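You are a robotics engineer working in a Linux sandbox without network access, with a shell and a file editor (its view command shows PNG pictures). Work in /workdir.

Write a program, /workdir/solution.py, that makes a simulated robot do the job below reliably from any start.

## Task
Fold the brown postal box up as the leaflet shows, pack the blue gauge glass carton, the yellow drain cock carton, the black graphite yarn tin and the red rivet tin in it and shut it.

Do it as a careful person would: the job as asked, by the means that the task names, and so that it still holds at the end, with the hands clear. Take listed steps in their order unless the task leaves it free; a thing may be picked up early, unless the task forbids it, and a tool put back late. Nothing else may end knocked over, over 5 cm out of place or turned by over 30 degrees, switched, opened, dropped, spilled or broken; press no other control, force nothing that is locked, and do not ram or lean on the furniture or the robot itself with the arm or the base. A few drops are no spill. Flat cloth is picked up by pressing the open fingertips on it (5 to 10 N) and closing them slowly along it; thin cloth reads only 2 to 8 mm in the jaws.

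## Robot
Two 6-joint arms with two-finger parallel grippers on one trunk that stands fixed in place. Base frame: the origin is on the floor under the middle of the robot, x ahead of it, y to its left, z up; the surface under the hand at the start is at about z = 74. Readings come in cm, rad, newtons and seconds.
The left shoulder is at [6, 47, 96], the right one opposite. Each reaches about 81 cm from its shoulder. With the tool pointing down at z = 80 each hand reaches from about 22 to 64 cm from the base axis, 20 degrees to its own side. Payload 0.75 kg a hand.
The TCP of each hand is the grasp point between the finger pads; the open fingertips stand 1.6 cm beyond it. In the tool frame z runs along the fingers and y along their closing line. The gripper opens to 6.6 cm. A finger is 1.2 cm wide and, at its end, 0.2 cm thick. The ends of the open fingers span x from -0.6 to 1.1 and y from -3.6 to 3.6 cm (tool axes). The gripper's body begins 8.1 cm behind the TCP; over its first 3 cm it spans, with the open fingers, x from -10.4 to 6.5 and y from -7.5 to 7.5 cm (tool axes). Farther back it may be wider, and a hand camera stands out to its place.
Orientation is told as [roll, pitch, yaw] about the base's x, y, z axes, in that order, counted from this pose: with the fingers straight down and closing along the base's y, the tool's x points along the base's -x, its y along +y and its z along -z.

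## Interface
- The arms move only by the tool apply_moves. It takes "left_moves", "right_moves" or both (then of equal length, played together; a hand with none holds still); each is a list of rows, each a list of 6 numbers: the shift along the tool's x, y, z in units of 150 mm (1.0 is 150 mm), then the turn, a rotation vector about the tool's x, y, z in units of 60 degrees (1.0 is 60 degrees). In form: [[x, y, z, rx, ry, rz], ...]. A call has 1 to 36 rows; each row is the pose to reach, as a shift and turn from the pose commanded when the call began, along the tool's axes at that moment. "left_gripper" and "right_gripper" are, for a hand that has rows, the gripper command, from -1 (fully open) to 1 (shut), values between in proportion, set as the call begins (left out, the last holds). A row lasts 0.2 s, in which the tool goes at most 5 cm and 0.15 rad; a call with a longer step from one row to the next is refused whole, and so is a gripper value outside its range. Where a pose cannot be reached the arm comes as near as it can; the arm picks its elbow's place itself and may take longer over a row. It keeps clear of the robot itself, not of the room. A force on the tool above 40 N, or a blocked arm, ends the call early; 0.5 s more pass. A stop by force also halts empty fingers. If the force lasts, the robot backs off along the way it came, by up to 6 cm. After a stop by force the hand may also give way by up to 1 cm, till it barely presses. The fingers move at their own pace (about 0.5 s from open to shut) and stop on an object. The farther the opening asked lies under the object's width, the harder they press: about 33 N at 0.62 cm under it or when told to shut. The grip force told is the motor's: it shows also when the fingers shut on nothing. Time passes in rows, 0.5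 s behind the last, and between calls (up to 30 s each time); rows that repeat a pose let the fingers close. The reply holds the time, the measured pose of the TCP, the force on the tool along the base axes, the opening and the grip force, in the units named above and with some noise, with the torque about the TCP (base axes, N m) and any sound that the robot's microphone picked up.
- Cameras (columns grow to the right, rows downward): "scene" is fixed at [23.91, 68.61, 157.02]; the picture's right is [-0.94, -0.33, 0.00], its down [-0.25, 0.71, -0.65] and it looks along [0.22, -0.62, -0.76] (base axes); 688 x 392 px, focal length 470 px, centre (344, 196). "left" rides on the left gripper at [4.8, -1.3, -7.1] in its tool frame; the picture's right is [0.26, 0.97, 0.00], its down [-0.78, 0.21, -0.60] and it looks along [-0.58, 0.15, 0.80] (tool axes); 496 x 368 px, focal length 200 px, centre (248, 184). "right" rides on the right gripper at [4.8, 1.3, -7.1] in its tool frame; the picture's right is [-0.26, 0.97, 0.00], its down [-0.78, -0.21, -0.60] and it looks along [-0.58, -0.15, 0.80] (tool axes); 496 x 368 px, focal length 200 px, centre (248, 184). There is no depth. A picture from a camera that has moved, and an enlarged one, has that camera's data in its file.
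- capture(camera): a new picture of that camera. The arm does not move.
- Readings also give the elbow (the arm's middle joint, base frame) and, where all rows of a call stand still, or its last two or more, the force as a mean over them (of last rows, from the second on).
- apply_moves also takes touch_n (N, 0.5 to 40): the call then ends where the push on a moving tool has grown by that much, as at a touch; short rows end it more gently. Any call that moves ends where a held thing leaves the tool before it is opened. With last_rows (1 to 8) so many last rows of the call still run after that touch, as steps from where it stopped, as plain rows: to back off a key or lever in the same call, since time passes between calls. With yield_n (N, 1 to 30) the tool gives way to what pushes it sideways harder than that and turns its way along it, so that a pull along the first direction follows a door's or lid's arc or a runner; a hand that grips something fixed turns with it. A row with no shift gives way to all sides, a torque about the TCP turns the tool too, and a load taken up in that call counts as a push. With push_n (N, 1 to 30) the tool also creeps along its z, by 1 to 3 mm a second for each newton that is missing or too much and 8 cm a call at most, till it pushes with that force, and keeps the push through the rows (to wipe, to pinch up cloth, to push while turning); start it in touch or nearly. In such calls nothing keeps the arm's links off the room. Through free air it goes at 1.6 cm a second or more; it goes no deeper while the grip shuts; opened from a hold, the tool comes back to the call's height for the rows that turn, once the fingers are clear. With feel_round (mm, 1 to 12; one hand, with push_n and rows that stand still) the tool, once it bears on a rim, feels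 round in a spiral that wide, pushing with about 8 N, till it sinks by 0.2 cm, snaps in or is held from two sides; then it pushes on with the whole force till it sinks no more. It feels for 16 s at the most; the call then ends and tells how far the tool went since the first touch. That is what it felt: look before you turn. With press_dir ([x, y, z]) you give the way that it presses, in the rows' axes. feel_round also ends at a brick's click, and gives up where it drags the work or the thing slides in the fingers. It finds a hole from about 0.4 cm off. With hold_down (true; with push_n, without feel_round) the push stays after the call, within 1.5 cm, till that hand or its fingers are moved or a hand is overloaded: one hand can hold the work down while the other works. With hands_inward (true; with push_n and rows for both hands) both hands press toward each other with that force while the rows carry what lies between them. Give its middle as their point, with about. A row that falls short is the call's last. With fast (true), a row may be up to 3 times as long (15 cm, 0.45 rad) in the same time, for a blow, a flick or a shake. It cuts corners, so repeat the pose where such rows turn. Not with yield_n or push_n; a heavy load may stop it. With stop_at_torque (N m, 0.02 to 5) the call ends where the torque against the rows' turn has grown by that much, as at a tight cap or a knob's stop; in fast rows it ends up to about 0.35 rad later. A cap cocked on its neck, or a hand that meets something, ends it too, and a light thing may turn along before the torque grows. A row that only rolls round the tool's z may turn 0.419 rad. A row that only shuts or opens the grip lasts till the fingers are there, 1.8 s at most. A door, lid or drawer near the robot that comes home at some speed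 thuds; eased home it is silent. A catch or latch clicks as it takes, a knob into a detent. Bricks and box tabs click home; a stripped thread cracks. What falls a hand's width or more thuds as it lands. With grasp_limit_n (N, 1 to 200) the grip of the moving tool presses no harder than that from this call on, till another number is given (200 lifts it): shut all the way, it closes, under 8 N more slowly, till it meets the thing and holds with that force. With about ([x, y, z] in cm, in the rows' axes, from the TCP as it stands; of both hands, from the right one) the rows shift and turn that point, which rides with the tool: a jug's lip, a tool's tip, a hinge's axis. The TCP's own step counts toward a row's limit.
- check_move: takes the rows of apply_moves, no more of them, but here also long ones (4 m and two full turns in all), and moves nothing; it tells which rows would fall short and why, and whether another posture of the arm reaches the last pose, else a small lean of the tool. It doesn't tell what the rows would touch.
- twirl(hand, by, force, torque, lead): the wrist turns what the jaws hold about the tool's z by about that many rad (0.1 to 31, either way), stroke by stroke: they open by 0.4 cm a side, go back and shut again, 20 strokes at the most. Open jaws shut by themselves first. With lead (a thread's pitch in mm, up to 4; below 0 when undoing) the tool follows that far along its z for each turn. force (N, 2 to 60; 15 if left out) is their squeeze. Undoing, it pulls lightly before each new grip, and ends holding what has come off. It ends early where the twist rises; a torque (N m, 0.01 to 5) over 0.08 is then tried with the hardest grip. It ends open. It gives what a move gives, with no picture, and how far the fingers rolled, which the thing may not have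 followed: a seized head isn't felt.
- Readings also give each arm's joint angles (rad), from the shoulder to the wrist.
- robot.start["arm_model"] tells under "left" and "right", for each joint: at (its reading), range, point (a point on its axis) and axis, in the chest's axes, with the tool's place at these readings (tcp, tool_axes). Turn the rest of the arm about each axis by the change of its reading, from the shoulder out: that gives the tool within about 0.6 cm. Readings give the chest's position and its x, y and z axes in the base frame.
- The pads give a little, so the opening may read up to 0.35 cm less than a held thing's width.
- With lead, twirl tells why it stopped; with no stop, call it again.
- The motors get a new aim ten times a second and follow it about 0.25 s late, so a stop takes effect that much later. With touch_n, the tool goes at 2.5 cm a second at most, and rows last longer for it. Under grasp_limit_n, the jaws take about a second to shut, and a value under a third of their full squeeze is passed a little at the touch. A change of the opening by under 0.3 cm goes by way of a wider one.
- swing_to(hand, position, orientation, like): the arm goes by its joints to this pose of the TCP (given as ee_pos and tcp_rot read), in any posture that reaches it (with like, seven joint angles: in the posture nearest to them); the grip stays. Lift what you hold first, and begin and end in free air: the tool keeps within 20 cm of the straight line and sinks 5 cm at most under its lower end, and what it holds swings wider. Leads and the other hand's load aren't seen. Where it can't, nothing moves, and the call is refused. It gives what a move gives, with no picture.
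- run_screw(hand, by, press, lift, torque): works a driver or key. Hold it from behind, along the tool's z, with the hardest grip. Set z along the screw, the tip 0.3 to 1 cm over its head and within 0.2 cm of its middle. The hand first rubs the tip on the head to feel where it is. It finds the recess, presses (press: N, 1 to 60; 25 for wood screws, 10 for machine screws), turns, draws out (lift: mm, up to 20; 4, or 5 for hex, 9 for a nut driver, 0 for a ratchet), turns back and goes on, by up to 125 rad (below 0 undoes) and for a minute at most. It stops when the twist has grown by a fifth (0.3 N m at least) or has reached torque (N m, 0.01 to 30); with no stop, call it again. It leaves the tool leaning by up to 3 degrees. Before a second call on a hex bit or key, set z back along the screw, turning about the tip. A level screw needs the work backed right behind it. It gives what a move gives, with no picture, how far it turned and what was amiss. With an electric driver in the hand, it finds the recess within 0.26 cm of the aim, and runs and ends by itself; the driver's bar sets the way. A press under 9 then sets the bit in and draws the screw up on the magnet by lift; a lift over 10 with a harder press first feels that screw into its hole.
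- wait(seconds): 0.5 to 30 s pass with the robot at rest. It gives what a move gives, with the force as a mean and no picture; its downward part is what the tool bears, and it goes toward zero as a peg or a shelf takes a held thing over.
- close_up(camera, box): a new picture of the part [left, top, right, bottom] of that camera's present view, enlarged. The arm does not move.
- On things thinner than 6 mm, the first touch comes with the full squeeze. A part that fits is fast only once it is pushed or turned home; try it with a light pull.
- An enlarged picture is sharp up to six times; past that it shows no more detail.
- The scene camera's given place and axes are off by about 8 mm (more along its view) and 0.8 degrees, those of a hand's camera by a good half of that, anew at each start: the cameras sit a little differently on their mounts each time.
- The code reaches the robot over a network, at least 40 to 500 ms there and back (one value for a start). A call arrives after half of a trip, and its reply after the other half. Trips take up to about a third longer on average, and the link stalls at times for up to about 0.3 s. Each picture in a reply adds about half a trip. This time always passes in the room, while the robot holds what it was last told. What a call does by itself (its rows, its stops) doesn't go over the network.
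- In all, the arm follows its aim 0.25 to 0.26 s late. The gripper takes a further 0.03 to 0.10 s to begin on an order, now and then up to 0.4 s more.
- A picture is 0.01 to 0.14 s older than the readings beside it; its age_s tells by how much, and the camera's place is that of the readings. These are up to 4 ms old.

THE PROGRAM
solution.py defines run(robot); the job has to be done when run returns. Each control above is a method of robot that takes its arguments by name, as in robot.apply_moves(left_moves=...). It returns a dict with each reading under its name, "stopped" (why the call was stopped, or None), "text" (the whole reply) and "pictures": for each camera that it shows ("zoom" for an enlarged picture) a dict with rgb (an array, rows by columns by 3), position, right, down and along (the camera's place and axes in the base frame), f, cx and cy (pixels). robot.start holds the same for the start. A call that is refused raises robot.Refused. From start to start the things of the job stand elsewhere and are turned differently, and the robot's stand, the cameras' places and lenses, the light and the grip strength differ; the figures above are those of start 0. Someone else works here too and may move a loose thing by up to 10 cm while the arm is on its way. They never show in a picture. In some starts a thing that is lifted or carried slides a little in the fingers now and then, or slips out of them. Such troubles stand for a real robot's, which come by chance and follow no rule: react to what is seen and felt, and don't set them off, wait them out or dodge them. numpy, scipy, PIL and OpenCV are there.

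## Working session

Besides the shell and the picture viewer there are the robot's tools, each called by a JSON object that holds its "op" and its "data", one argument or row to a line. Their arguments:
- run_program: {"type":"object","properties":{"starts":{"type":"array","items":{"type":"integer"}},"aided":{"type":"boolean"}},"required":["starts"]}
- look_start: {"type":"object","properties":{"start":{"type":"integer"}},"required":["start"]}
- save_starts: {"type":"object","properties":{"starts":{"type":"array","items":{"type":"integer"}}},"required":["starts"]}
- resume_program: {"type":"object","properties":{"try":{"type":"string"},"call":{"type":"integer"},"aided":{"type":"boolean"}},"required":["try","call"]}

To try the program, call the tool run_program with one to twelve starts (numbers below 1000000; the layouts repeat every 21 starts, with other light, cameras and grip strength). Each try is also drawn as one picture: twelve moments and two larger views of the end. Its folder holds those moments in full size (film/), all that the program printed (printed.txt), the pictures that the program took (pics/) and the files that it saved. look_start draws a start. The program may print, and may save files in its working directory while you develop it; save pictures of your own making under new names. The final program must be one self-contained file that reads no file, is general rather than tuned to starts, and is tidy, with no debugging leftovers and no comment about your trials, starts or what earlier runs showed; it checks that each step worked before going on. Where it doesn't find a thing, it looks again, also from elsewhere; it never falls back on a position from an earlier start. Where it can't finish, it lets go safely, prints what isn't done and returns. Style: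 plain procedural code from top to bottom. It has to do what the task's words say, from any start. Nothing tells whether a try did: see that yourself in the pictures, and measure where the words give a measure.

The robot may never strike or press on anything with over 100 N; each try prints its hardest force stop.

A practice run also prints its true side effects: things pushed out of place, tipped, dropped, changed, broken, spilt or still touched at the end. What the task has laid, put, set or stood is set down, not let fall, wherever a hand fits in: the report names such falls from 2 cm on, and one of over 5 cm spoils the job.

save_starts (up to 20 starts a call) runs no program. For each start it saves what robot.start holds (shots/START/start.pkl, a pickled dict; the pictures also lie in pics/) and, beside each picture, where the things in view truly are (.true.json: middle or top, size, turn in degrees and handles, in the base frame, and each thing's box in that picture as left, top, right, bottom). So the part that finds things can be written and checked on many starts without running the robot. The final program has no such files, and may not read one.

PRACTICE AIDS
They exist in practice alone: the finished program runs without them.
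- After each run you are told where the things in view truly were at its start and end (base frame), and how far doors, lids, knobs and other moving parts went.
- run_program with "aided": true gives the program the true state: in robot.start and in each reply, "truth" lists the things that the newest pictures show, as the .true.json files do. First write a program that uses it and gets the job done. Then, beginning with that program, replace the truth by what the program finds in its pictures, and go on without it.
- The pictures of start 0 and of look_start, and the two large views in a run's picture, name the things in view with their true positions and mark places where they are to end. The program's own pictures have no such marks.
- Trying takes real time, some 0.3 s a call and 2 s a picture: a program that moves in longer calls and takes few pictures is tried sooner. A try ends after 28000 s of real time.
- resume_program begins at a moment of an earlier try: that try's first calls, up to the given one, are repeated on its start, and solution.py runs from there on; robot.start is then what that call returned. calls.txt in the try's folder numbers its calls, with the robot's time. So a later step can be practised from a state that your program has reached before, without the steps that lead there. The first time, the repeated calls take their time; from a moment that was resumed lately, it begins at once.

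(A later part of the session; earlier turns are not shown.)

```bash
cd /workdir; cat dev/v3/b_arms.py; cat dev/v3/y_dev.py
```

```text
# ---------------------------------------------------------------- the arms
# Poses are (position, axes) as they truly are. The readings are off by the errors in state['errors'],
# which calibrate() measures: for each camera its shift and turn, and for a hand also its arm's shift
# and the offsets of its joints.

def chain(hand, angles):
    """The TCP's pose at these joint angles, and each joint's place and axis."""
    model = state['arms'][hand]
    R, t, points, ways = np.eye(3), state['chest'], [], []
    for point, axis, at, angle in zip(model['point'], model['axis'], model['at'], angles):
        points.append(R @ point + t)
        ways.append(R @ axis)
        Q = rotation(axis * (angle - at))
        R, t = R @ Q, t + R @ (point - Q @ point)
    return R @ model['tcp'] + t, R @ model['tool_axes'].T, np.array(points), np.array(ways)


def arm_error(hand, angles, errors):
    """(Q, t): what is read at p lies truly at Q p + t."""
    p0, R0 = chain(hand, angles)[:2]
    p1, R1 = chain(hand, angles + errors[9:])[:2]
    Q = R1 @ R0.T
    return Q, p1 + errors[6:9] - Q @ p0


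def joints_for(hand, pose, angles):
    """The joint readings that come nearest to a pose, starting from angles, and whether they reach it."""
    errors, (low, high) = state['errors'][hand], state['arms'][hand]['range'].T
    for _ in range(50):
        p, R, points, ways = chain(hand, angles + errors[9:])
        miss = np.r_[(pose[0] - p - errors[6:9]) / 20, rotation_vector(pose[1] @ R.T)]
        if np.linalg.norm(miss) < 2e-3:
            return angles, True
        J = np.hstack([np.cross(ways, p - points) / 20, ways]).T
        change = J.T @ np.linalg.solve(J @ J.T + 1e-3 * np.eye(6), miss)
        angles = np.clip(angles + change * min(1, 0.3 / np.abs(change).max()), low * 0.98, high * 0.98)
    return angles, False


def between(start, end, count):
    """So many poses at even steps, the last of them the end."""
    w = rotation_vector(start[1].T @ end[1])
    return [(start[0] + (end[0] - start[0]) * share, start[1] @ rotation(w * share))
            for share in np.arange(1, count + 1) / count]


def along(poses, step, angle):
    """The poses, with as many between them as keep each step and turn this small."""
    path = poses[:1]
    for start, end in zip(poses, poses[1:]):
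        size = max(np.linalg.norm(end[0] - start[0]) / step, np.linalg.norm(rotation_vector(start[1].T @ end[1])) / angle)
        path += between(start, end, max(1, int(np.ceil(size - 1e-6))))
    return path


def posture_for(hand, poses):
    """The joint readings at the first pose from which the arm follows the rest best, and whether it can."""
    way = poses[0][0] - SHOULDER[hand]
    waist = np.arctan2(way[1], way[0]) * state['arms'][hand]['axis'][0, 2]
    choices = []
    for forearm, roll in ((0, 0), (0, -2), (0, 2), (1.5, -2), (1.5, 1), (-1.5, 2), (-1.5, -1)):
        first = angles = joints_for(hand, poses[0], np.array([waist, 0.4, 0, 1.7, forearm, 1.0, roll]))[0]
        misses = 0
        for pose in along(poses, 6, 0.4):
            angles, reached = joints_for(hand, pose, angles)
            misses += not reached
        choices.append((misses, abs(first[4]), list(first)))
        if misses == 0 and abs(first[4]) < 1.6:
            break
    misses, _, first = min(choices)
    return np.array(first), misses == 0


def as_read(hand, pose, angles):
    Q, t = arm_error(hand, angles, state['errors'][hand])
    return Q.T @ (pose[0] - t), Q.T @ pose[1]


def joints(hand):
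    return np.array(state['reading'][hand + '_joint angles'])


def measured(hand):
    reading = state['reading']
    Q, t = arm_error(hand, joints(hand), state['errors'][hand])
    R = Rotation.from_euler('xyz', reading[hand + '_tcp_rot']).as_matrix() @ TOOL_DOWN
    return Q @ reading[hand + '_ee_pos'] + t, Q @ R


def fingertip(hand, y=0.0):
    p, R = measured(hand)
    return p + R @ [0.25, y, 1.6]


def opening(hand):
    return state['reading'][hand + '_gripper_width']


def note(reply):
    state['reading'] = reply
    state['heard'] += ' '.join(line for line in reply['text'].splitlines() if line.startswith('heard'))
    dev_note(reply)  #DEV
    return reply['stopped'] or ('out of reach' if 'out of reach' in reply['text'] else None)


def command_for(hand, pose, angles, drift):
    """The command that brings the soft joints to this pose: it leads each joint by its friction, the way it
    has been moving (drift, -1 to 1), and lifts shoulder and elbow by their sag."""
    p0, R0, points, ways = chain(hand, angles)
    lever = np.cross(ways, p0 - points)[:, 2]
    p1, R1 = chain(hand, angles + (FRICTION + LOAD_FRICTION * np.abs(lever)) * drift + SAG * lever)[:2]
    p, R = as_read(hand, pose, angles)
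    return p + p1 - p0 + state['trim'][hand], R1 @ R0.T @ R


def take_up(hand):
    """After a stop the hand is commanded to where it stands."""
    pose = measured(hand)
    state['aim'][hand] = {'command': as_read(hand, pose, joints(hand)), 'drift': np.zeros(7)}
    state[hand] = pose


def aims_along(hand, path):
    aims, drift, angles = [], state['aim'][hand]['drift'], joints_for(hand, state[hand], joints(hand))[0]
    for pose in path:
        last, (angles, reached) = angles, joints_for(hand, pose, angles)
        drift = np.clip(drift + np.clip((angles - last) * 100, -1, 1), -1, 1)
        aims.append({'pose': pose, 'command': command_for(hand, pose, angles, drift), 'drift': drift})
        dev_row(hand, pose, angles, reached)  #DEV
    return aims


def play(paths, **options):
    """Take each hand through its poses, one a row. Returns why the arms were stopped, or None."""
    aims = {hand: aims_along(hand, path) for hand, path in paths.items()}
    for first in range(0, max(map(len, paths.values())), 36):
        for hand in paths:
            (p0, R0), part = state['aim'][hand]['command'], aims[hand][first:first + 36]
            options[hand + '_moves'] = [np.r_[R0.T @ (p - p0) / 15, rotation_vector(R0.T @ R) * 3 / np.pi].tolist()
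                                        for p, R in (aim['command'] for aim in part)]
            state[hand], state['aim'][hand] = part[-1]['pose'], part[-1]
        stopped = note(state['robot'].apply_moves(**options))
        for hand in paths:
            goal = state[hand]  #DEV
            if stopped:
                take_up(hand)
            dev_moved(hand, goal, options)  #DEV
        if stopped:
            return stopped
    return None


def move(hand, poses, step=3.5, width=None, hold=0, angle=0.115, other=None, **options):
    """Take a hand through the poses in straight lines, and the other hand to its pose if one is given."""
    paths = {hand: along([state[hand]] + ([poses] if isinstance(poses, tuple) else poses), step, angle)[1:]}
    if other is not None:
        count = max(len(paths[hand]), len(along([state[OTHER[hand]], other], step, angle)) - 1)
        paths = {hand: between(state[hand], poses, count), OTHER[hand]: between(state[OTHER[hand]], other, count)}
    if width is not None:
        options[hand + '_gripper'] = float(np.clip(1 - width / 3.3, -1, 1))
    return play({hand: path + path[-1:] * hold for hand, path in paths.items()}, **options)


def swing(hand, pose, then=()):
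    """Go by the joints to a pose in free air, in a posture that suits the poses to come."""
    angles, fine = posture_for(hand, [pose, *then])
    if not fine: log('  !! no posture', hand, pose[0])  #DEV
    drift, state['trim'][hand] = np.clip((angles - joints(hand)) * 50, -1, 1), np.zeros(3)
    p, R = command_for(hand, pose, angles, drift)
    orientation = Rotation.from_matrix(R @ TOOL_DOWN).as_euler('xyz')
    note(state['robot'].swing_to(hand=hand, position=p.tolist(), orientation=orientation.tolist(), like=angles.tolist()))
    state[hand], state['aim'][hand], state['pressing'][hand] = pose, {'command': (p, R), 'drift': drift}, False
    dev_moved(hand, pose, {})  #DEV


def grip(hand, width, rows=4):
    move(hand, state[hand], width=width, hold=rows - 1)


def push(hand, way, force, rows, path=None, **options):
    """Creep along way till the hand pushes with that force, and keep that up along the path."""
    way, state['pressing'][hand] = as_read(hand, state[hand], joints(hand))[1].T @ way, True
    return move(hand, path or state[hand], hold=rows, push_n=force, press_dir=way.tolist(), **options)


def bear_down(hand, force, rows, **options):
    """Press straight down. The command creeps the way that the arm gives, or the hand would slide outward."""
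    p, _, points, ways = chain(hand, joints(hand))
    motions = np.cross(ways, p - points)
    return push(hand, -unit((SAG * motions[:, 2]) @ motions), force, rows, **options)


def trim(hand):
    """The hand stands in free air: from now on aim off by as much as it misses its place."""
    state['trim'][hand] = np.clip(state['trim'][hand] + state[hand][0] - measured(hand)[0], -2.5, 2.5)


def lean_for(hand, tip, way, least=0.0, reach=56.5):
    """The least lean of the fingers toward way, in degrees, with which the wrist is within reach."""
    for lean in np.arange(least, 66, 1.0):
        wrist = tip - 21.6 * (sin(lean) * way - cos(lean) * Z)
        if np.linalg.norm(wrist - SHOULDER[hand]) < reach:
            break
    return lean


def go(hand, poses, **options):
    stopped = move(hand, poses, **options)
    if stopped:
        raise Failed(f'the {hand} hand was stopped: {stopped}')


def shove(hand, pose, **options):
    """Go to a pose with card between the jaws that is not meant to stay there."""
    for _ in range(3):
        if 'left the tool' not in (move(hand, pose, **options) or ''):
            break


def let_go(hand, rise):
    """Lift a pressing hand off; its command has crept some way under the surface."""
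    move(hand, shifted(state[hand], rise * Z), step=2.5)
    swing(hand, measured(hand))


def release(hand, width, back=7.0):
    if state['pressing'].get(hand):
        swing(hand, measured(hand))
    grip(hand, width, 3)
    move(hand, shifted(state[hand], -back * state[hand][1][:, 2]), step=2)


def park(hand):
    pose = np.array([22.0, 30.0, 108.0] if hand == 'left' else [32.0, -30.0, 98.0]), TOOL_DOWN
    if np.linalg.norm(state[hand][0] - pose[0]) > 0.1:
        swing(hand, pose)


def clear_hands():
    """Let go of the card, draw back along the fingers and park."""
    for hand in HANDS:
        if state['pressing'].get(hand) and opening(hand) < 0.1:
            let_go(hand, 14)
        elif measured(hand)[0][2] < BENCH + 22:
            release(hand, max(opening(hand), 3.0), 8)
            move(hand, shifted(state[hand], 8 * Z))
        park(hand)


import pickle, os, time
np.set_printoptions(precision=2,suppress=True,linewidth=200)
LOG=open('log.txt','w'); STATES={}; TR={}; DEV={'calls':0,'pics':0}
def log(*a):
    print(*a,file=LOG); LOG.flush()
def short(k): return ''.join(w[0] for w in k.split()) if k!='lid' else k
def dev_note(r):
    DEV['calls']+=1
    seen=[]
    for o in r.get('truth',[]) or []:
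        k=o['name'].replace('brown postal box ','').replace('lid flap','tuck flap'); TR[k]=o; seen.append(k)
    DEV['seen']=seen
def dev_row(hand,pose,angles,reached):
    if not reached: DEV['unreached']=pose[0]
def dev_moved(hand,goal,options):
    r=state['reading']
    if 'unreached' in DEV: log('  !! IK',hand,DEV.pop('unreached'),joints(hand))
    if r['stopped'] and 'touch_n' not in options: log('  !! STOP',hand,f"#{DEV['calls']-1}",r['stopped'][:100])
    p,R=measured(hand); e=np.linalg.norm(p-goal[0]); a=np.degrees(np.linalg.norm(rotation_vector(R.T@goal[1])))
    if not r['stopped'] and 'push_n' not in options and (e>1.5 or a>5): log(f'  !! short {hand} {p-goal[0]} {a:.0f}deg goal {goal[0]} #{DEV["calls"]-1}')
    odd=[l[:150] for l in r['text'].split('\n') if not l.startswith(('stop','left_','right_','clock','chest','left joints','right joints'))]
    if odd and odd!=DEV.get('odd'): log('  text',odd); DEV['odd']=odd
    if 0 and any(w in r['text'].lower() for w in('sound','click','thud')): log('  sound t=',r['clock'],[l for l in r['text'].split('\n') if any(w in l.lower() for w in('sound','click','thud'))])
    keep()
def keep():
    STATES[state['reading']['clock']]=pickle.dumps((lean_state(),TR,DEV,BOX))
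def save_states(): pickle.dump(STATES,open('states.pkl','wb'))
def dev_resume(robot,folder):
    st=pickle.load(open(folder+'/states.pkl','rb')); k=min(st,key=lambda c:abs(c-robot.start['clock']))
    a,b,c,d=pickle.loads(st[k]); BOX.update(d); state.update(a); TR.update(b); DEV.update(c); STATES.update({c:v for c,v in st.items() if c<=k}); log('resumed',k,robot.start['clock'])
    for h in HANDS:
        if h not in state['aim']: state['aim'][h]={'command':as_read(h,state[h],joints(h)),'drift':np.zeros(7)}
def angles(box=None):
    if box: return f"{box['x']:.1f} {box['y']:.1f} {box['yaw']:.1f} "+' '.join(f"{short(k)}={box[k]:.0f}" for k in PANELS if abs(box.get(k,0))>1.4)
    return ' '.join(f"{short(k)}={TR[k]['now']:.0f}" for k in PANELS if k in DEV['seen'] and 'now' in TR[k] and abs(TR[k]['now'])>1.4)
def status(tag='',hands=()):
    r=state['reading']; b=TR.get('brown postal box',{})
    s=f"[{tag}] #{DEV['calls']-1} t={r['clock']}"
    if b: s+=f" box={b.get('centre')} {b.get('yaw',-90)+90:.0f}{' tilt=%d'%b['tilt'] if b['tilt'] else ''} {angles()}"
    for h in hands:
        p,R=measured(h); pc,Rc=state[h]
        s+=f" | {h[0]} off={(p-pc).round(1)}{'' if not state['trim'][h].any() else ' trim=%s'%state['trim'][h].round(1)} F={np.array(r.get(h+'_mean force',r[h+'_contact_force'])).round(0)} w={r[h+'_gripper_width']}"
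    log(s)
def dev_look(camera,reply,name=None):
    dev_note(reply); DEV['pics']+=1
    pic=reply['pictures'].get(camera) or reply['pictures']['zoom']
    pickle.dump({'pic':pic,'cam':camera,'state':lean_state(),'box':dict(BOX),'reading':{k:v for k,v in state['reading'].items() if k not in('pictures','truth')},'truth':TR,'seen':DEV['seen']},open(f"{name or 'v%02d'%DEV['pics']}.pkl",'wb'))
    if name: cv2.imwrite(name+'.png',pic['rgb'][...,::-1])
def snap(cam,box=None,name=None):
    rb=state['robot']
    dev_look(cam,rb.close_up(camera=cam,box=[int(b) for b in box]) if box is not None else rb.capture(camera=cam),name)
def scene_zoom(P,half,name=None):
    d=placed(state['scene'],state['errors']['scene'])
    u,v=project(d,P); k=half*d['f']/((np.asarray(P)-d['eye'])@d['axes'][:,2])
    return snap('scene',[max(0,u-k*1.75),max(0,v-k),min(688,u+k*1.75),min(392,v+k)],name)
def true_box():
    b=TR['brown postal box']; box={'x':b['centre'][0],'y':b['centre'][1],'yaw':b['yaw']+90,'tilt':0}
    for k in PANELS:
        if k!='base': box[k]=TR[k]['now'] if k in TR else 0.0
    if b['tilt']:
        box['tilt']=b['tilt']; U=box_axes(box)[1]; box=moved(box,7.8*(1-cos(b['tilt']))*U)
    if 'front wall' in DEV['seen'] and not b['tilt']:
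        a=TR['front wall']['axis']; y=np.degrees(np.arctan2(-a[0],a[1]))
        if abs(y-box['yaw'])<1.2: box['yaw']=(y+box['yaw'])/2
    return box
def shot(name,half=16,u=3,v=0):
    scene_zoom(box_point(true_box(),u,v,4),half,name)
def true_look(lid=False):
    if lid:
        R,t=panel_frames(true_box())['lid']; scene_zoom(R@[22,0,0]+t,9)
    return true_box()

def lean_state():
    d={k:v for k,v in state.items() if k not in('robot','reading')}
    if 'scene' in d: d['scene']={k:(v if k not in('rgb','red','card','bench','evidence') else np.broadcast_to(np.uint8(0),(392,688))[:,:] if 0 else None) for k,v in d['scene'].items()}
    return d
def dev_checkpoint(what):
    keep(); save_states(); log(f"--- {what} t={state['reading']['clock']}")
def dev_located(box,views,flaps,share):
    s=f"   seen#{DEV['pics']} {box['x']:.1f} {box['y']:.1f} {box['yaw']:.1f} share={share:.2f} "
    if TR:
        t=true_box(); s+=f"err={box['x']-t['x']:.1f},{box['y']-t['y']:.1f},{box['yaw']-t['yaw']:.1f} "+' '.join(f"{short(k)}={box[k]:.0f}/{t[k]:.0f}" for k in flaps)+(f" tilt={t['tilt']}" if t['tilt'] else '')
    else: s+=' '.join(f"{short(k)}={box[k]:.0f}" for k in flaps)
    log(s)
    pickle.dump((dict(BOX),box,flaps,len(views)),open(f"loc{DEV['pics']:03d}.pkl",'wb'))
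def dev_item(name,view,score,point,yaw):
    s=f"   item#{DEV['pics']} {name.split()[0]} {view['camera']} {score:.2f} {point.round(1)} {yaw:.0f}"
    if name in TR: s+=f" err={(point-TR[name]['centre']+Z).round(1)} {(yaw-TR[name]['yaw']+90)%180-90:.0f}"+(f" tilt={TR[name]['tilt']}" if TR[name]['tilt'] else '')
    log(s)
T0=time.time()
whole_run=run
def run(robot):
    try:
        if robot.start['clock']>0:
            state['robot']=robot; state['reading']=robot.start; dev_resume(robot,RESUME); dev_note(robot.start); DEV['calls']-=1
            body(robot)
        elif 'fresh' in globals(): begin(robot); fresh(robot)
        else: whole_run(robot)
    finally: save_states(); log('end',state['reading']['clock'],f'real={time.time()-T0:.0f}')
```

```bash
cd /workdir; cat dev/v3/c_vision.py
```

```text
# ---------------------------------------------------------------- seeing

def view_of(camera, picture):
    """A picture with its maps of what looks like card and what like the bench. The board has the card's
    colour, so on its half of the bench that colour is no evidence of the box."""
    red, green, blue = cv2.split(np.asarray(picture['rgb'], np.float32))
    warm = (red - green) / (red + green + 30)
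    yellow = (green - blue) / (green + blue + 30)
    view = {'camera': camera, 'f': picture['f'], 'centre': np.array([picture['cx'], picture['cy']]),
            'read': (np.array(picture['position']), np.column_stack([picture[k] for k in ('right', 'down', 'along')])),
            'angles': joints(camera) if camera in HANDS else None, 'rgb': picture['rgb'], 'red': red,
            'card': ramp(warm, 0.02, 0.07) * ramp(warm, 0.27, 0.22) * ramp(red, 35, 55) * ramp(yellow, 0, 0.03),
            'bench': ramp(warm, -0.02, -0.07)}
    view = placed(view, state['errors'][camera])
    rows, columns = np.indices(red.shape)
    rays = np.dstack([columns - picture['cx'], rows - picture['cy'], np.full(red.shape, picture['f'])]) @ view['axes'].T
    beside_board = (view['eye'][1] - BOARD_EDGE) * -rays[..., 2] > (view['eye'][2] - BOARD) * -rays[..., 1]
    return {**view, 'evidence': np.float32(view['card'] * beside_board - view['bench'])}


def ramp(values, zero, one):
    return np.clip((values - zero) / (one - zero), 0, 1)


def placed(view, errors):
    """The view with its camera where these errors put it."""
    eye, C = view['read']
    eye, C = eye + C @ errors[:3], C @ rotation(errors[3:6])
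    if len(errors) > 6:
        Q, t = arm_error(view['camera'], view['angles'], errors)
        eye, C = Q @ eye + t, Q @ C
    return {**view, 'eye': eye, 'axes': C}


def look(camera):
    reply = state['robot'].capture(camera=camera)
    dev_look(camera, reply)  #DEV
    return view_of(camera, reply['pictures'][camera])


def look_closely(points):
    """An enlarged picture of these points from the scene camera."""
    view = placed(state['scene'], state['errors']['scene'])
    pixels, size = project(view, points), 2 * view['centre']
    corners = np.r_[np.clip(pixels.min(axis=0), 0, size - 60), np.clip(pixels.max(axis=0), 60, size)]
    reply = state['robot'].close_up(camera='scene', box=corners.astype(int).tolist())
    dev_look('scene', reply)  #DEV
    return view_of('scene', reply['pictures']['zoom'])


def project(view, points):
    seen = (points - view['eye']) @ view['axes']
    return view['centre'] + view['f'] * seen[..., :2] / np.maximum(seen[..., 2:], 1.0)


def sample(image, pixels):
    pixels = np.clip(pixels - 0.5, -5, 3000).astype(np.float32)
    values = cv2.remap(image, pixels[..., 0], pixels[..., 1], cv2.INTER_LINEAR)
    return values.reshape(pixels.shape[:-1])


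def edge_samples():
    """Points along the panels' outlines: the panel's number, the point and the way out of the panel;
    and a map of the flat blank that holds the panels' numbers."""
    samples, chart = [], np.full((700, 1100), -1, np.int16)
    for number, (_, _, _, corners) in enumerate(PANELS.values()):
        corners = np.array(corners, np.float32)
        cv2.fillPoly(chart, [np.round(corners * 20 + (400, 350)).astype(np.int32)], number)
        sense = np.sign(cv2.contourArea(corners, True))
        for a, b in zip(corners, np.roll(corners, -1, axis=0)):
            length = np.linalg.norm(b - a)
            way = (b - a) / length
            samples += [[number, *(a + way * d), 0, sense * way[1], -sense * way[0], 0]
                        for d in np.arange(0.4, length - 0.35, 0.8)]
    samples = np.array(samples)
    return samples[:, 0].astype(int), samples[:, 1:4], samples[:, 4:], chart


EDGE_PANEL, EDGE_POINT, EDGE_WAY, CHART = edge_samples()


def first_hit(frames, eye, points):
    """How far along the ray from the eye to each point (1 is the point) the box is met first."""
    nearest = np.full(len(points), np.inf)
    for number, (R, t) in enumerate(frames.values()):
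        start, ways = (eye - t) @ R, (points - eye) @ R
        share = -start[2] / (ways[:, 2] + 1e-9)
        cell = np.clip((start[:2] + share[:, None] * ways[:, :2]) * 20 + (400.5, 350.5), 0, (1099, 699)).astype(int)
        hit = (CHART[cell[:, 1], cell[:, 0]] == number) & (share > 0)
        nearest[hit] = np.minimum(nearest[hit], share[hit])
    return nearest


def edges_of(box, eye):
    """The edge samples on the panels' faces toward the eye, their ways out, and the faces' normals."""
    frames = panel_frames(box)
    R, t = (np.array(part)[EDGE_PANEL] for part in zip(*frames.values()))
    points = np.einsum('nij,nj->ni', R, EDGE_POINT) + t
    normals = R[:, :, 2] * np.sign(np.sum((eye - points) * R[:, :, 2], axis=1))[:, None]
    return points + normals * CARD / 2, np.einsum('nij,nj->ni', R, EDGE_WAY), normals, frames


def silhouette(box, view):
    """The edge samples that have card on one side and none on the other: their numbers, pixels,
    ways out in the picture, and the width of the dark cut edge there."""
    points, ways, normals, frames = edges_of(box, view['eye'])
    along = np.cross(normals, ways)
    sight = points - view['eye']
    out = np.cross(along, sight)
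    out *= (np.sign(np.sum(out * ways, axis=1)) / np.linalg.norm(out, axis=1))[:, None]
    keep = sight @ view['axes'][:, 2] > 4
    keep &= np.sum(out * ways, axis=1) > 0.25
    for distance in (0.35, 0.8):
        keep &= np.isinf(first_hit(frames, view['eye'], points + distance * out))
    pixels = project(view, points)
    tangent = project(view, points + 0.1 * along) - pixels
    across = tangent[:, ::-1] * (1, -1) / (np.linalg.norm(tangent, axis=1, keepdims=True) + 1e-9)
    across *= np.sign(np.sum(across * (project(view, points + 0.1 * out) - pixels), axis=1))[:, None]
    cut = np.maximum(0, np.sum(across * (project(view, points - CARD * normals) - pixels), axis=1))
    return np.flatnonzero(keep), pixels[keep], across[keep], cut[keep]


def match_edges(box, view, reach):
    """Search across the box's outline for the step from card to bench: sample numbers, pixels, ways across."""
    numbers, pixels, across, cut = silhouette(box, view)
    if len(numbers) == 0:
        return numbers, pixels, across
    offsets, way = np.arange(-reach, reach + 0.1, 0.5), across[:, None]
    lines = pixels[:, None] + offsets[:, None] * way
    drop = sample(view['red'], lines - way) - sample(view['red'], lines + way)
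    score = sample(view['card'], lines - 2 * way) * sample(view['bench'], lines + (2.5 + cut[:, None, None]) * way)
    score *= np.maximum(drop, 0) * (1 - 0.3 * (offsets / reach) ** 2)
    near = np.abs(offsets - offsets[score.argmax(axis=1), None]) <= 1.5
    weights = np.maximum(drop, 1e-3) ** 4 * near
    found = score.max(axis=1) > 6
    pixels = pixels + (weights @ offsets / weights.sum(axis=1))[:, None] * across
    return numbers[found], pixels[found], across[found]


def edge_misses(box, view, matches):
    numbers, pixels, across = matches
    return np.sum((project(view, edges_of(box, view['eye'])[0][numbers]) - pixels) * across, axis=1)


def fit(misses, start, spread, scale=1.0, prior=None, rounds=4):
    """Robust least squares: misses (pixels) to zero, the unknowns near prior by about their spread."""
    x, prior = np.array(start, float), start if prior is None else prior
    for _ in range(rounds):
        r = misses(x)
        J = np.column_stack([(misses(x + change) - r) * 1e3 for change in np.diag(spread) * 1e-3])
        weights = 1 / (1 + (r / scale) ** 2) / scale ** 2 / 2
        x -= spread * np.linalg.solve(J.T @ (J * weights[:, None]) + np.eye(len(x)),
                                      J.T @ (weights * r) + (x - prior) / spread)
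    return x


def with_values(box, names, values):
    return {**box, **dict(zip(names, map(float, values)))}


def search_place(box, views, distance, degrees):
    """The place within this distance and turn at which the box's outline fits the views best."""
    shifts = np.arange(-distance, distance + 0.01, 0.75)
    shifts = np.stack(np.meshgrid(shifts, shifts, [0.0]), axis=-1).reshape(-1, 1, 3)
    best = (-1, box)
    for yaw in box['yaw'] + np.arange(-degrees, degrees + 0.01, 2.5):
        turned, score = {**box, 'yaw': yaw}, np.zeros(len(shifts))
        for view in views:
            numbers = silhouette(turned, view)[0][::2]
            if len(numbers):
                points, ways = (part[numbers] for part in edges_of(turned, view['eye'])[:2])
                score += np.sum(sample(view['card'], project(view, points - 0.7 * ways + shifts))
                                * sample(view['bench'], project(view, points + 0.9 * ways + shifts)), axis=1)
        if score.max() > best[0]:
            best = score.max(), moved(turned, shifts[score.argmax(), 0])
    return best[1]


def refine(box, views, flaps=(), reaches=(1.5, 0.7, 0.4)):
    """Fit the box's place, and the angles of these flaps, to the edges in the views.
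    Returns the box and the number of edge points that agree."""
    names = ['x', 'y', 'yaw', *flaps]
    first, spread = np.array([box[name] for name in names]), np.array([2.0, 2.0, 5.0] + [12.0] * len(flaps))
    for reach in reaches:
        pixels = [max(3, reach * view['f'] / np.linalg.norm(box_point(box, 0, 0) - view['eye'])) for view in views]
        matches = [match_edges(box, view, size) for view, size in zip(views, pixels)]

        def misses(values):
            guess = with_values(box, names, values)
            return np.concatenate([edge_misses(guess, view, match) for view, match in zip(views, matches)])

        values = fit(misses, [box[name] for name in names], spread, 2.5 * reach, first, rounds=3)
        box = with_values(box, names, values)
    return box, int(np.sum(np.abs(misses(values)) < 1.5))


def agreement(box, views):
    """How many points of the box's outline the views bear out, less those that lie on bare bench."""
    total = 0.0
    for view in views:
        _, pixels, across, cut = silhouette(box, view)
        if len(pixels):
            gap = 0.45 * view['f'] / np.linalg.norm(box_point(box, 0, 0) - view['eye']) * across
            inside, outside = (pixels - gap)[None], (pixels + gap + cut[:, None] * across)[None]
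            total += np.sum(sample(view['card'], inside) * sample(view['bench'], outside) - sample(view['bench'], inside))
    return total


def covered(box, views):
    """How many square cm of card the box covers in the views, less what it covers of bare bench."""
    outlines = [np.array([R @ [u, v, w] + t for u, v in PANELS[name][3]])
                for name, (R, t) in panel_frames(box).items() for w in (-CARD / 2, CARD / 2)]
    total = 0.0
    for view in views:
        mask = np.zeros(view['card'].shape, np.uint8)
        for outline in outlines:
            cv2.fillPoly(mask, [np.int32(np.clip(project(view, outline) - 0.5, -3000, 3000) * 8)], 1, shift=3)
        size = np.linalg.norm(box_point(box, 0, 0) - view['eye']) / view['f']
        total += cv2.mean(view['evidence'], mask)[0] * cv2.countNonZero(mask) * size ** 2
    return total


def search_flaps(box, views, flaps):
    """Each flap at the angle that fits the views best; where they tell little it stays as expected."""
    for name in flaps:
        for fine in (False, True):
            angles = box[name] + np.arange(-4, 5, 2) if fine else np.r_[BOX[name], -18:103:8]
            scores = [covered({**box, name: angle}, views) - 0.45 * min(abs(angle - BOX[name]), 20) for angle in angles]
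            box = {**box, name: float(angles[np.argmax(scores)])}
    return box


def fit_box(views, flaps, distance, degrees):
    """The box's place, within this distance and turn, and the angles of these flaps."""
    box = search_flaps(search_place(BOX, views, distance, degrees), views, flaps)
    box = search_flaps(refine(box, views, flaps)[0], views, flaps)
    return refine(box, views, reaches=(0.5,))[0]


def align_view(box, view):
    """Match a picture of an uncalibrated camera to the flat blank."""
    shifts = np.arange(-50, 51, 2.5)
    shifts = np.stack(np.meshgrid(shifts, shifts), axis=-1).reshape(-1, 1, 2)
    best = (-1, np.zeros(6))
    for roll in np.radians([-7, -3.5, 0, 3.5, 7]):
        _, pixels, across, _ = silhouette(box, placed(view, np.array([0, 0, 0, 0, 0, roll])))
        score = np.sum(sample(view['card'], pixels - 3 * across + shifts)
                       * sample(view['bench'], pixels + 4 * across + shifts), axis=1)
        if score.max() > best[0]:
            right, down = shifts[score.argmax(), 0] / view['f'] / 1.2
            best = score.max(), np.array([0, 0, 0, down, -right, roll])
    errors = best[1]
    for reach in (14, 8, 4, 3):
        matches = match_edges(box, placed(view, errors), reach)
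        errors = fit(lambda x: edge_misses(box, placed(view, x), matches), errors,
                     np.array([1.5, 1.5, 1.5, 0.06, 0.06, 0.06]), reach / 4, np.zeros(6))
    return matches


def fit_errors(box, views):
    """Find the errors of cameras and arms, and the flat blank's place, from these views of it.
    Returns the box and, for each view, how many edge points agree."""
    cameras = sorted({view['camera'] for view in views})
    ends = np.cumsum([3] + [len(ERROR_SPREAD[camera]) for camera in cameras])
    spread = np.concatenate([[3, 3, 4]] + [ERROR_SPREAD[camera] for camera in cameras])

    def unpack(x):
        errors = dict(zip(cameras, np.split(x, ends)[1:]))
        return with_values(box, ('x', 'y', 'yaw'), x), errors, [placed(view, errors[view['camera']]) for view in views]

    def misses(x):
        guess, _, seen = unpack(x)
        return [edge_misses(guess, view, match) for view, match in zip(seen, matches)]

    matches = [align_view(box, view) for view in views]
    x = first = np.r_[box['x'], box['y'], box['yaw'], np.zeros(ends[-1] - 3)]
    for scale in (12, 3, 1):
        x = fit(lambda x: np.concatenate(misses(x)), x, spread, scale, first, rounds=2)
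        if scale < 12:
            guess, errors, seen = unpack(x)
            matches = [match_edges(guess, view, 4) for view in seen]
    state['errors'].update(errors)
    return guess, [int(np.sum(np.abs(part) < 1.2)) for part in misses(x)]


def from_above(view, image, middle, half, yaw=0.0):
    """The square of the level plane about middle, as this picture shows it, at ten pixels to the cm."""
    ticks = np.arange(-half * 10, half * 10 + 1) / 10
    return sample(image, project(view, middle + ticks[None, :, None] * level(yaw) + ticks[:, None, None] * level(yaw + 90)))


def item_maps(view, name):
    """Maps of what has the item's colour, and of what is white like a label."""
    red, green, blue = cv2.split(cv2.GaussianBlur(np.asarray(view['rgb'], np.float32), (0, 0), 0.7))
    warm, yellow = (red - green) / (red + green + 30), (green - blue) / (green + blue + 30)
    light = green / np.average(green, weights=view['bench'] + 1e-4)
    grey = ramp(warm, 0.06, 0.03) * ramp(warm, -0.08, -0.05) * ramp(yellow, 0.07, 0.04)
    colours = {'blue': ramp(yellow, -0.07, -0.14) * ramp(warm, -0.04, -0.1),
               'yellow': ramp(yellow, 0.17, 0.26) * ramp(warm, -0.03, 0) * ramp(warm, 0.22, 0.16),
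               'red': ramp(warm, 0.18, 0.3),
               'black': ramp(light, 0.95, 0.75) * ramp(warm, 0.06, 0.03) * ramp(yellow, 0.04, 0.01) * ramp(yellow, -0.17, -0.12)}
    return colours[name.split()[0]], grey * ramp(light, 0.8, 1.05) * ramp(yellow, -0.12, -0.08)


def item_bands(name, yaw):
    """Masks for the item's top at ten pixels to the cm: its inside, its rim, and a band round it."""
    length, width = ITEMS[name][:2]
    y, x = np.mgrid[-48:49, -48:49] / 10
    u, v = x * cos(yaw) + y * sin(yaw), y * cos(yaw) - x * sin(yaw)
    beyond = np.hypot(u, v) - width / 2 if length == width else np.maximum(abs(u) - length / 2, abs(v) - width / 2)
    bands = beyond < -0.45, (beyond >= -0.45) & (beyond < 0), (beyond >= 0) & (beyond < 0.7)
    return [np.float32(band / band.sum()) for band in bands]


def match_item(name, view, near, distance):
    """Search about near, a point on the surface that the item stands on: how well the best place fits
    (up to 1), that place, and the item's turn."""
    colour, white = (from_above(view, image, near + 1.8 * Z, distance + 5) for image in item_maps(view, name))
    whole = cv2.morphologyEx(np.maximum(colour, white), cv2.MORPH_CLOSE, np.ones((4, 4), np.uint8))
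    best = (0, near, 90.0)
    for yaw in range(0, 180, 5) if 'carton' in name else [90]:
        inside, rim, outside = item_bands(name, yaw)
        score = (cv2.filter2D(whole, -1, (inside + rim) / 2 - outside) - 0.5 * (1 - cv2.filter2D(colour, -1, rim)))[50:-50, 50:-50]
        _, top, _, (column, row) = cv2.minMaxLoc(score)
        if top > best[0]:
            best = top, near + (column / 10 - distance, row / 10 - distance, 0), float(yaw)
    return best
```

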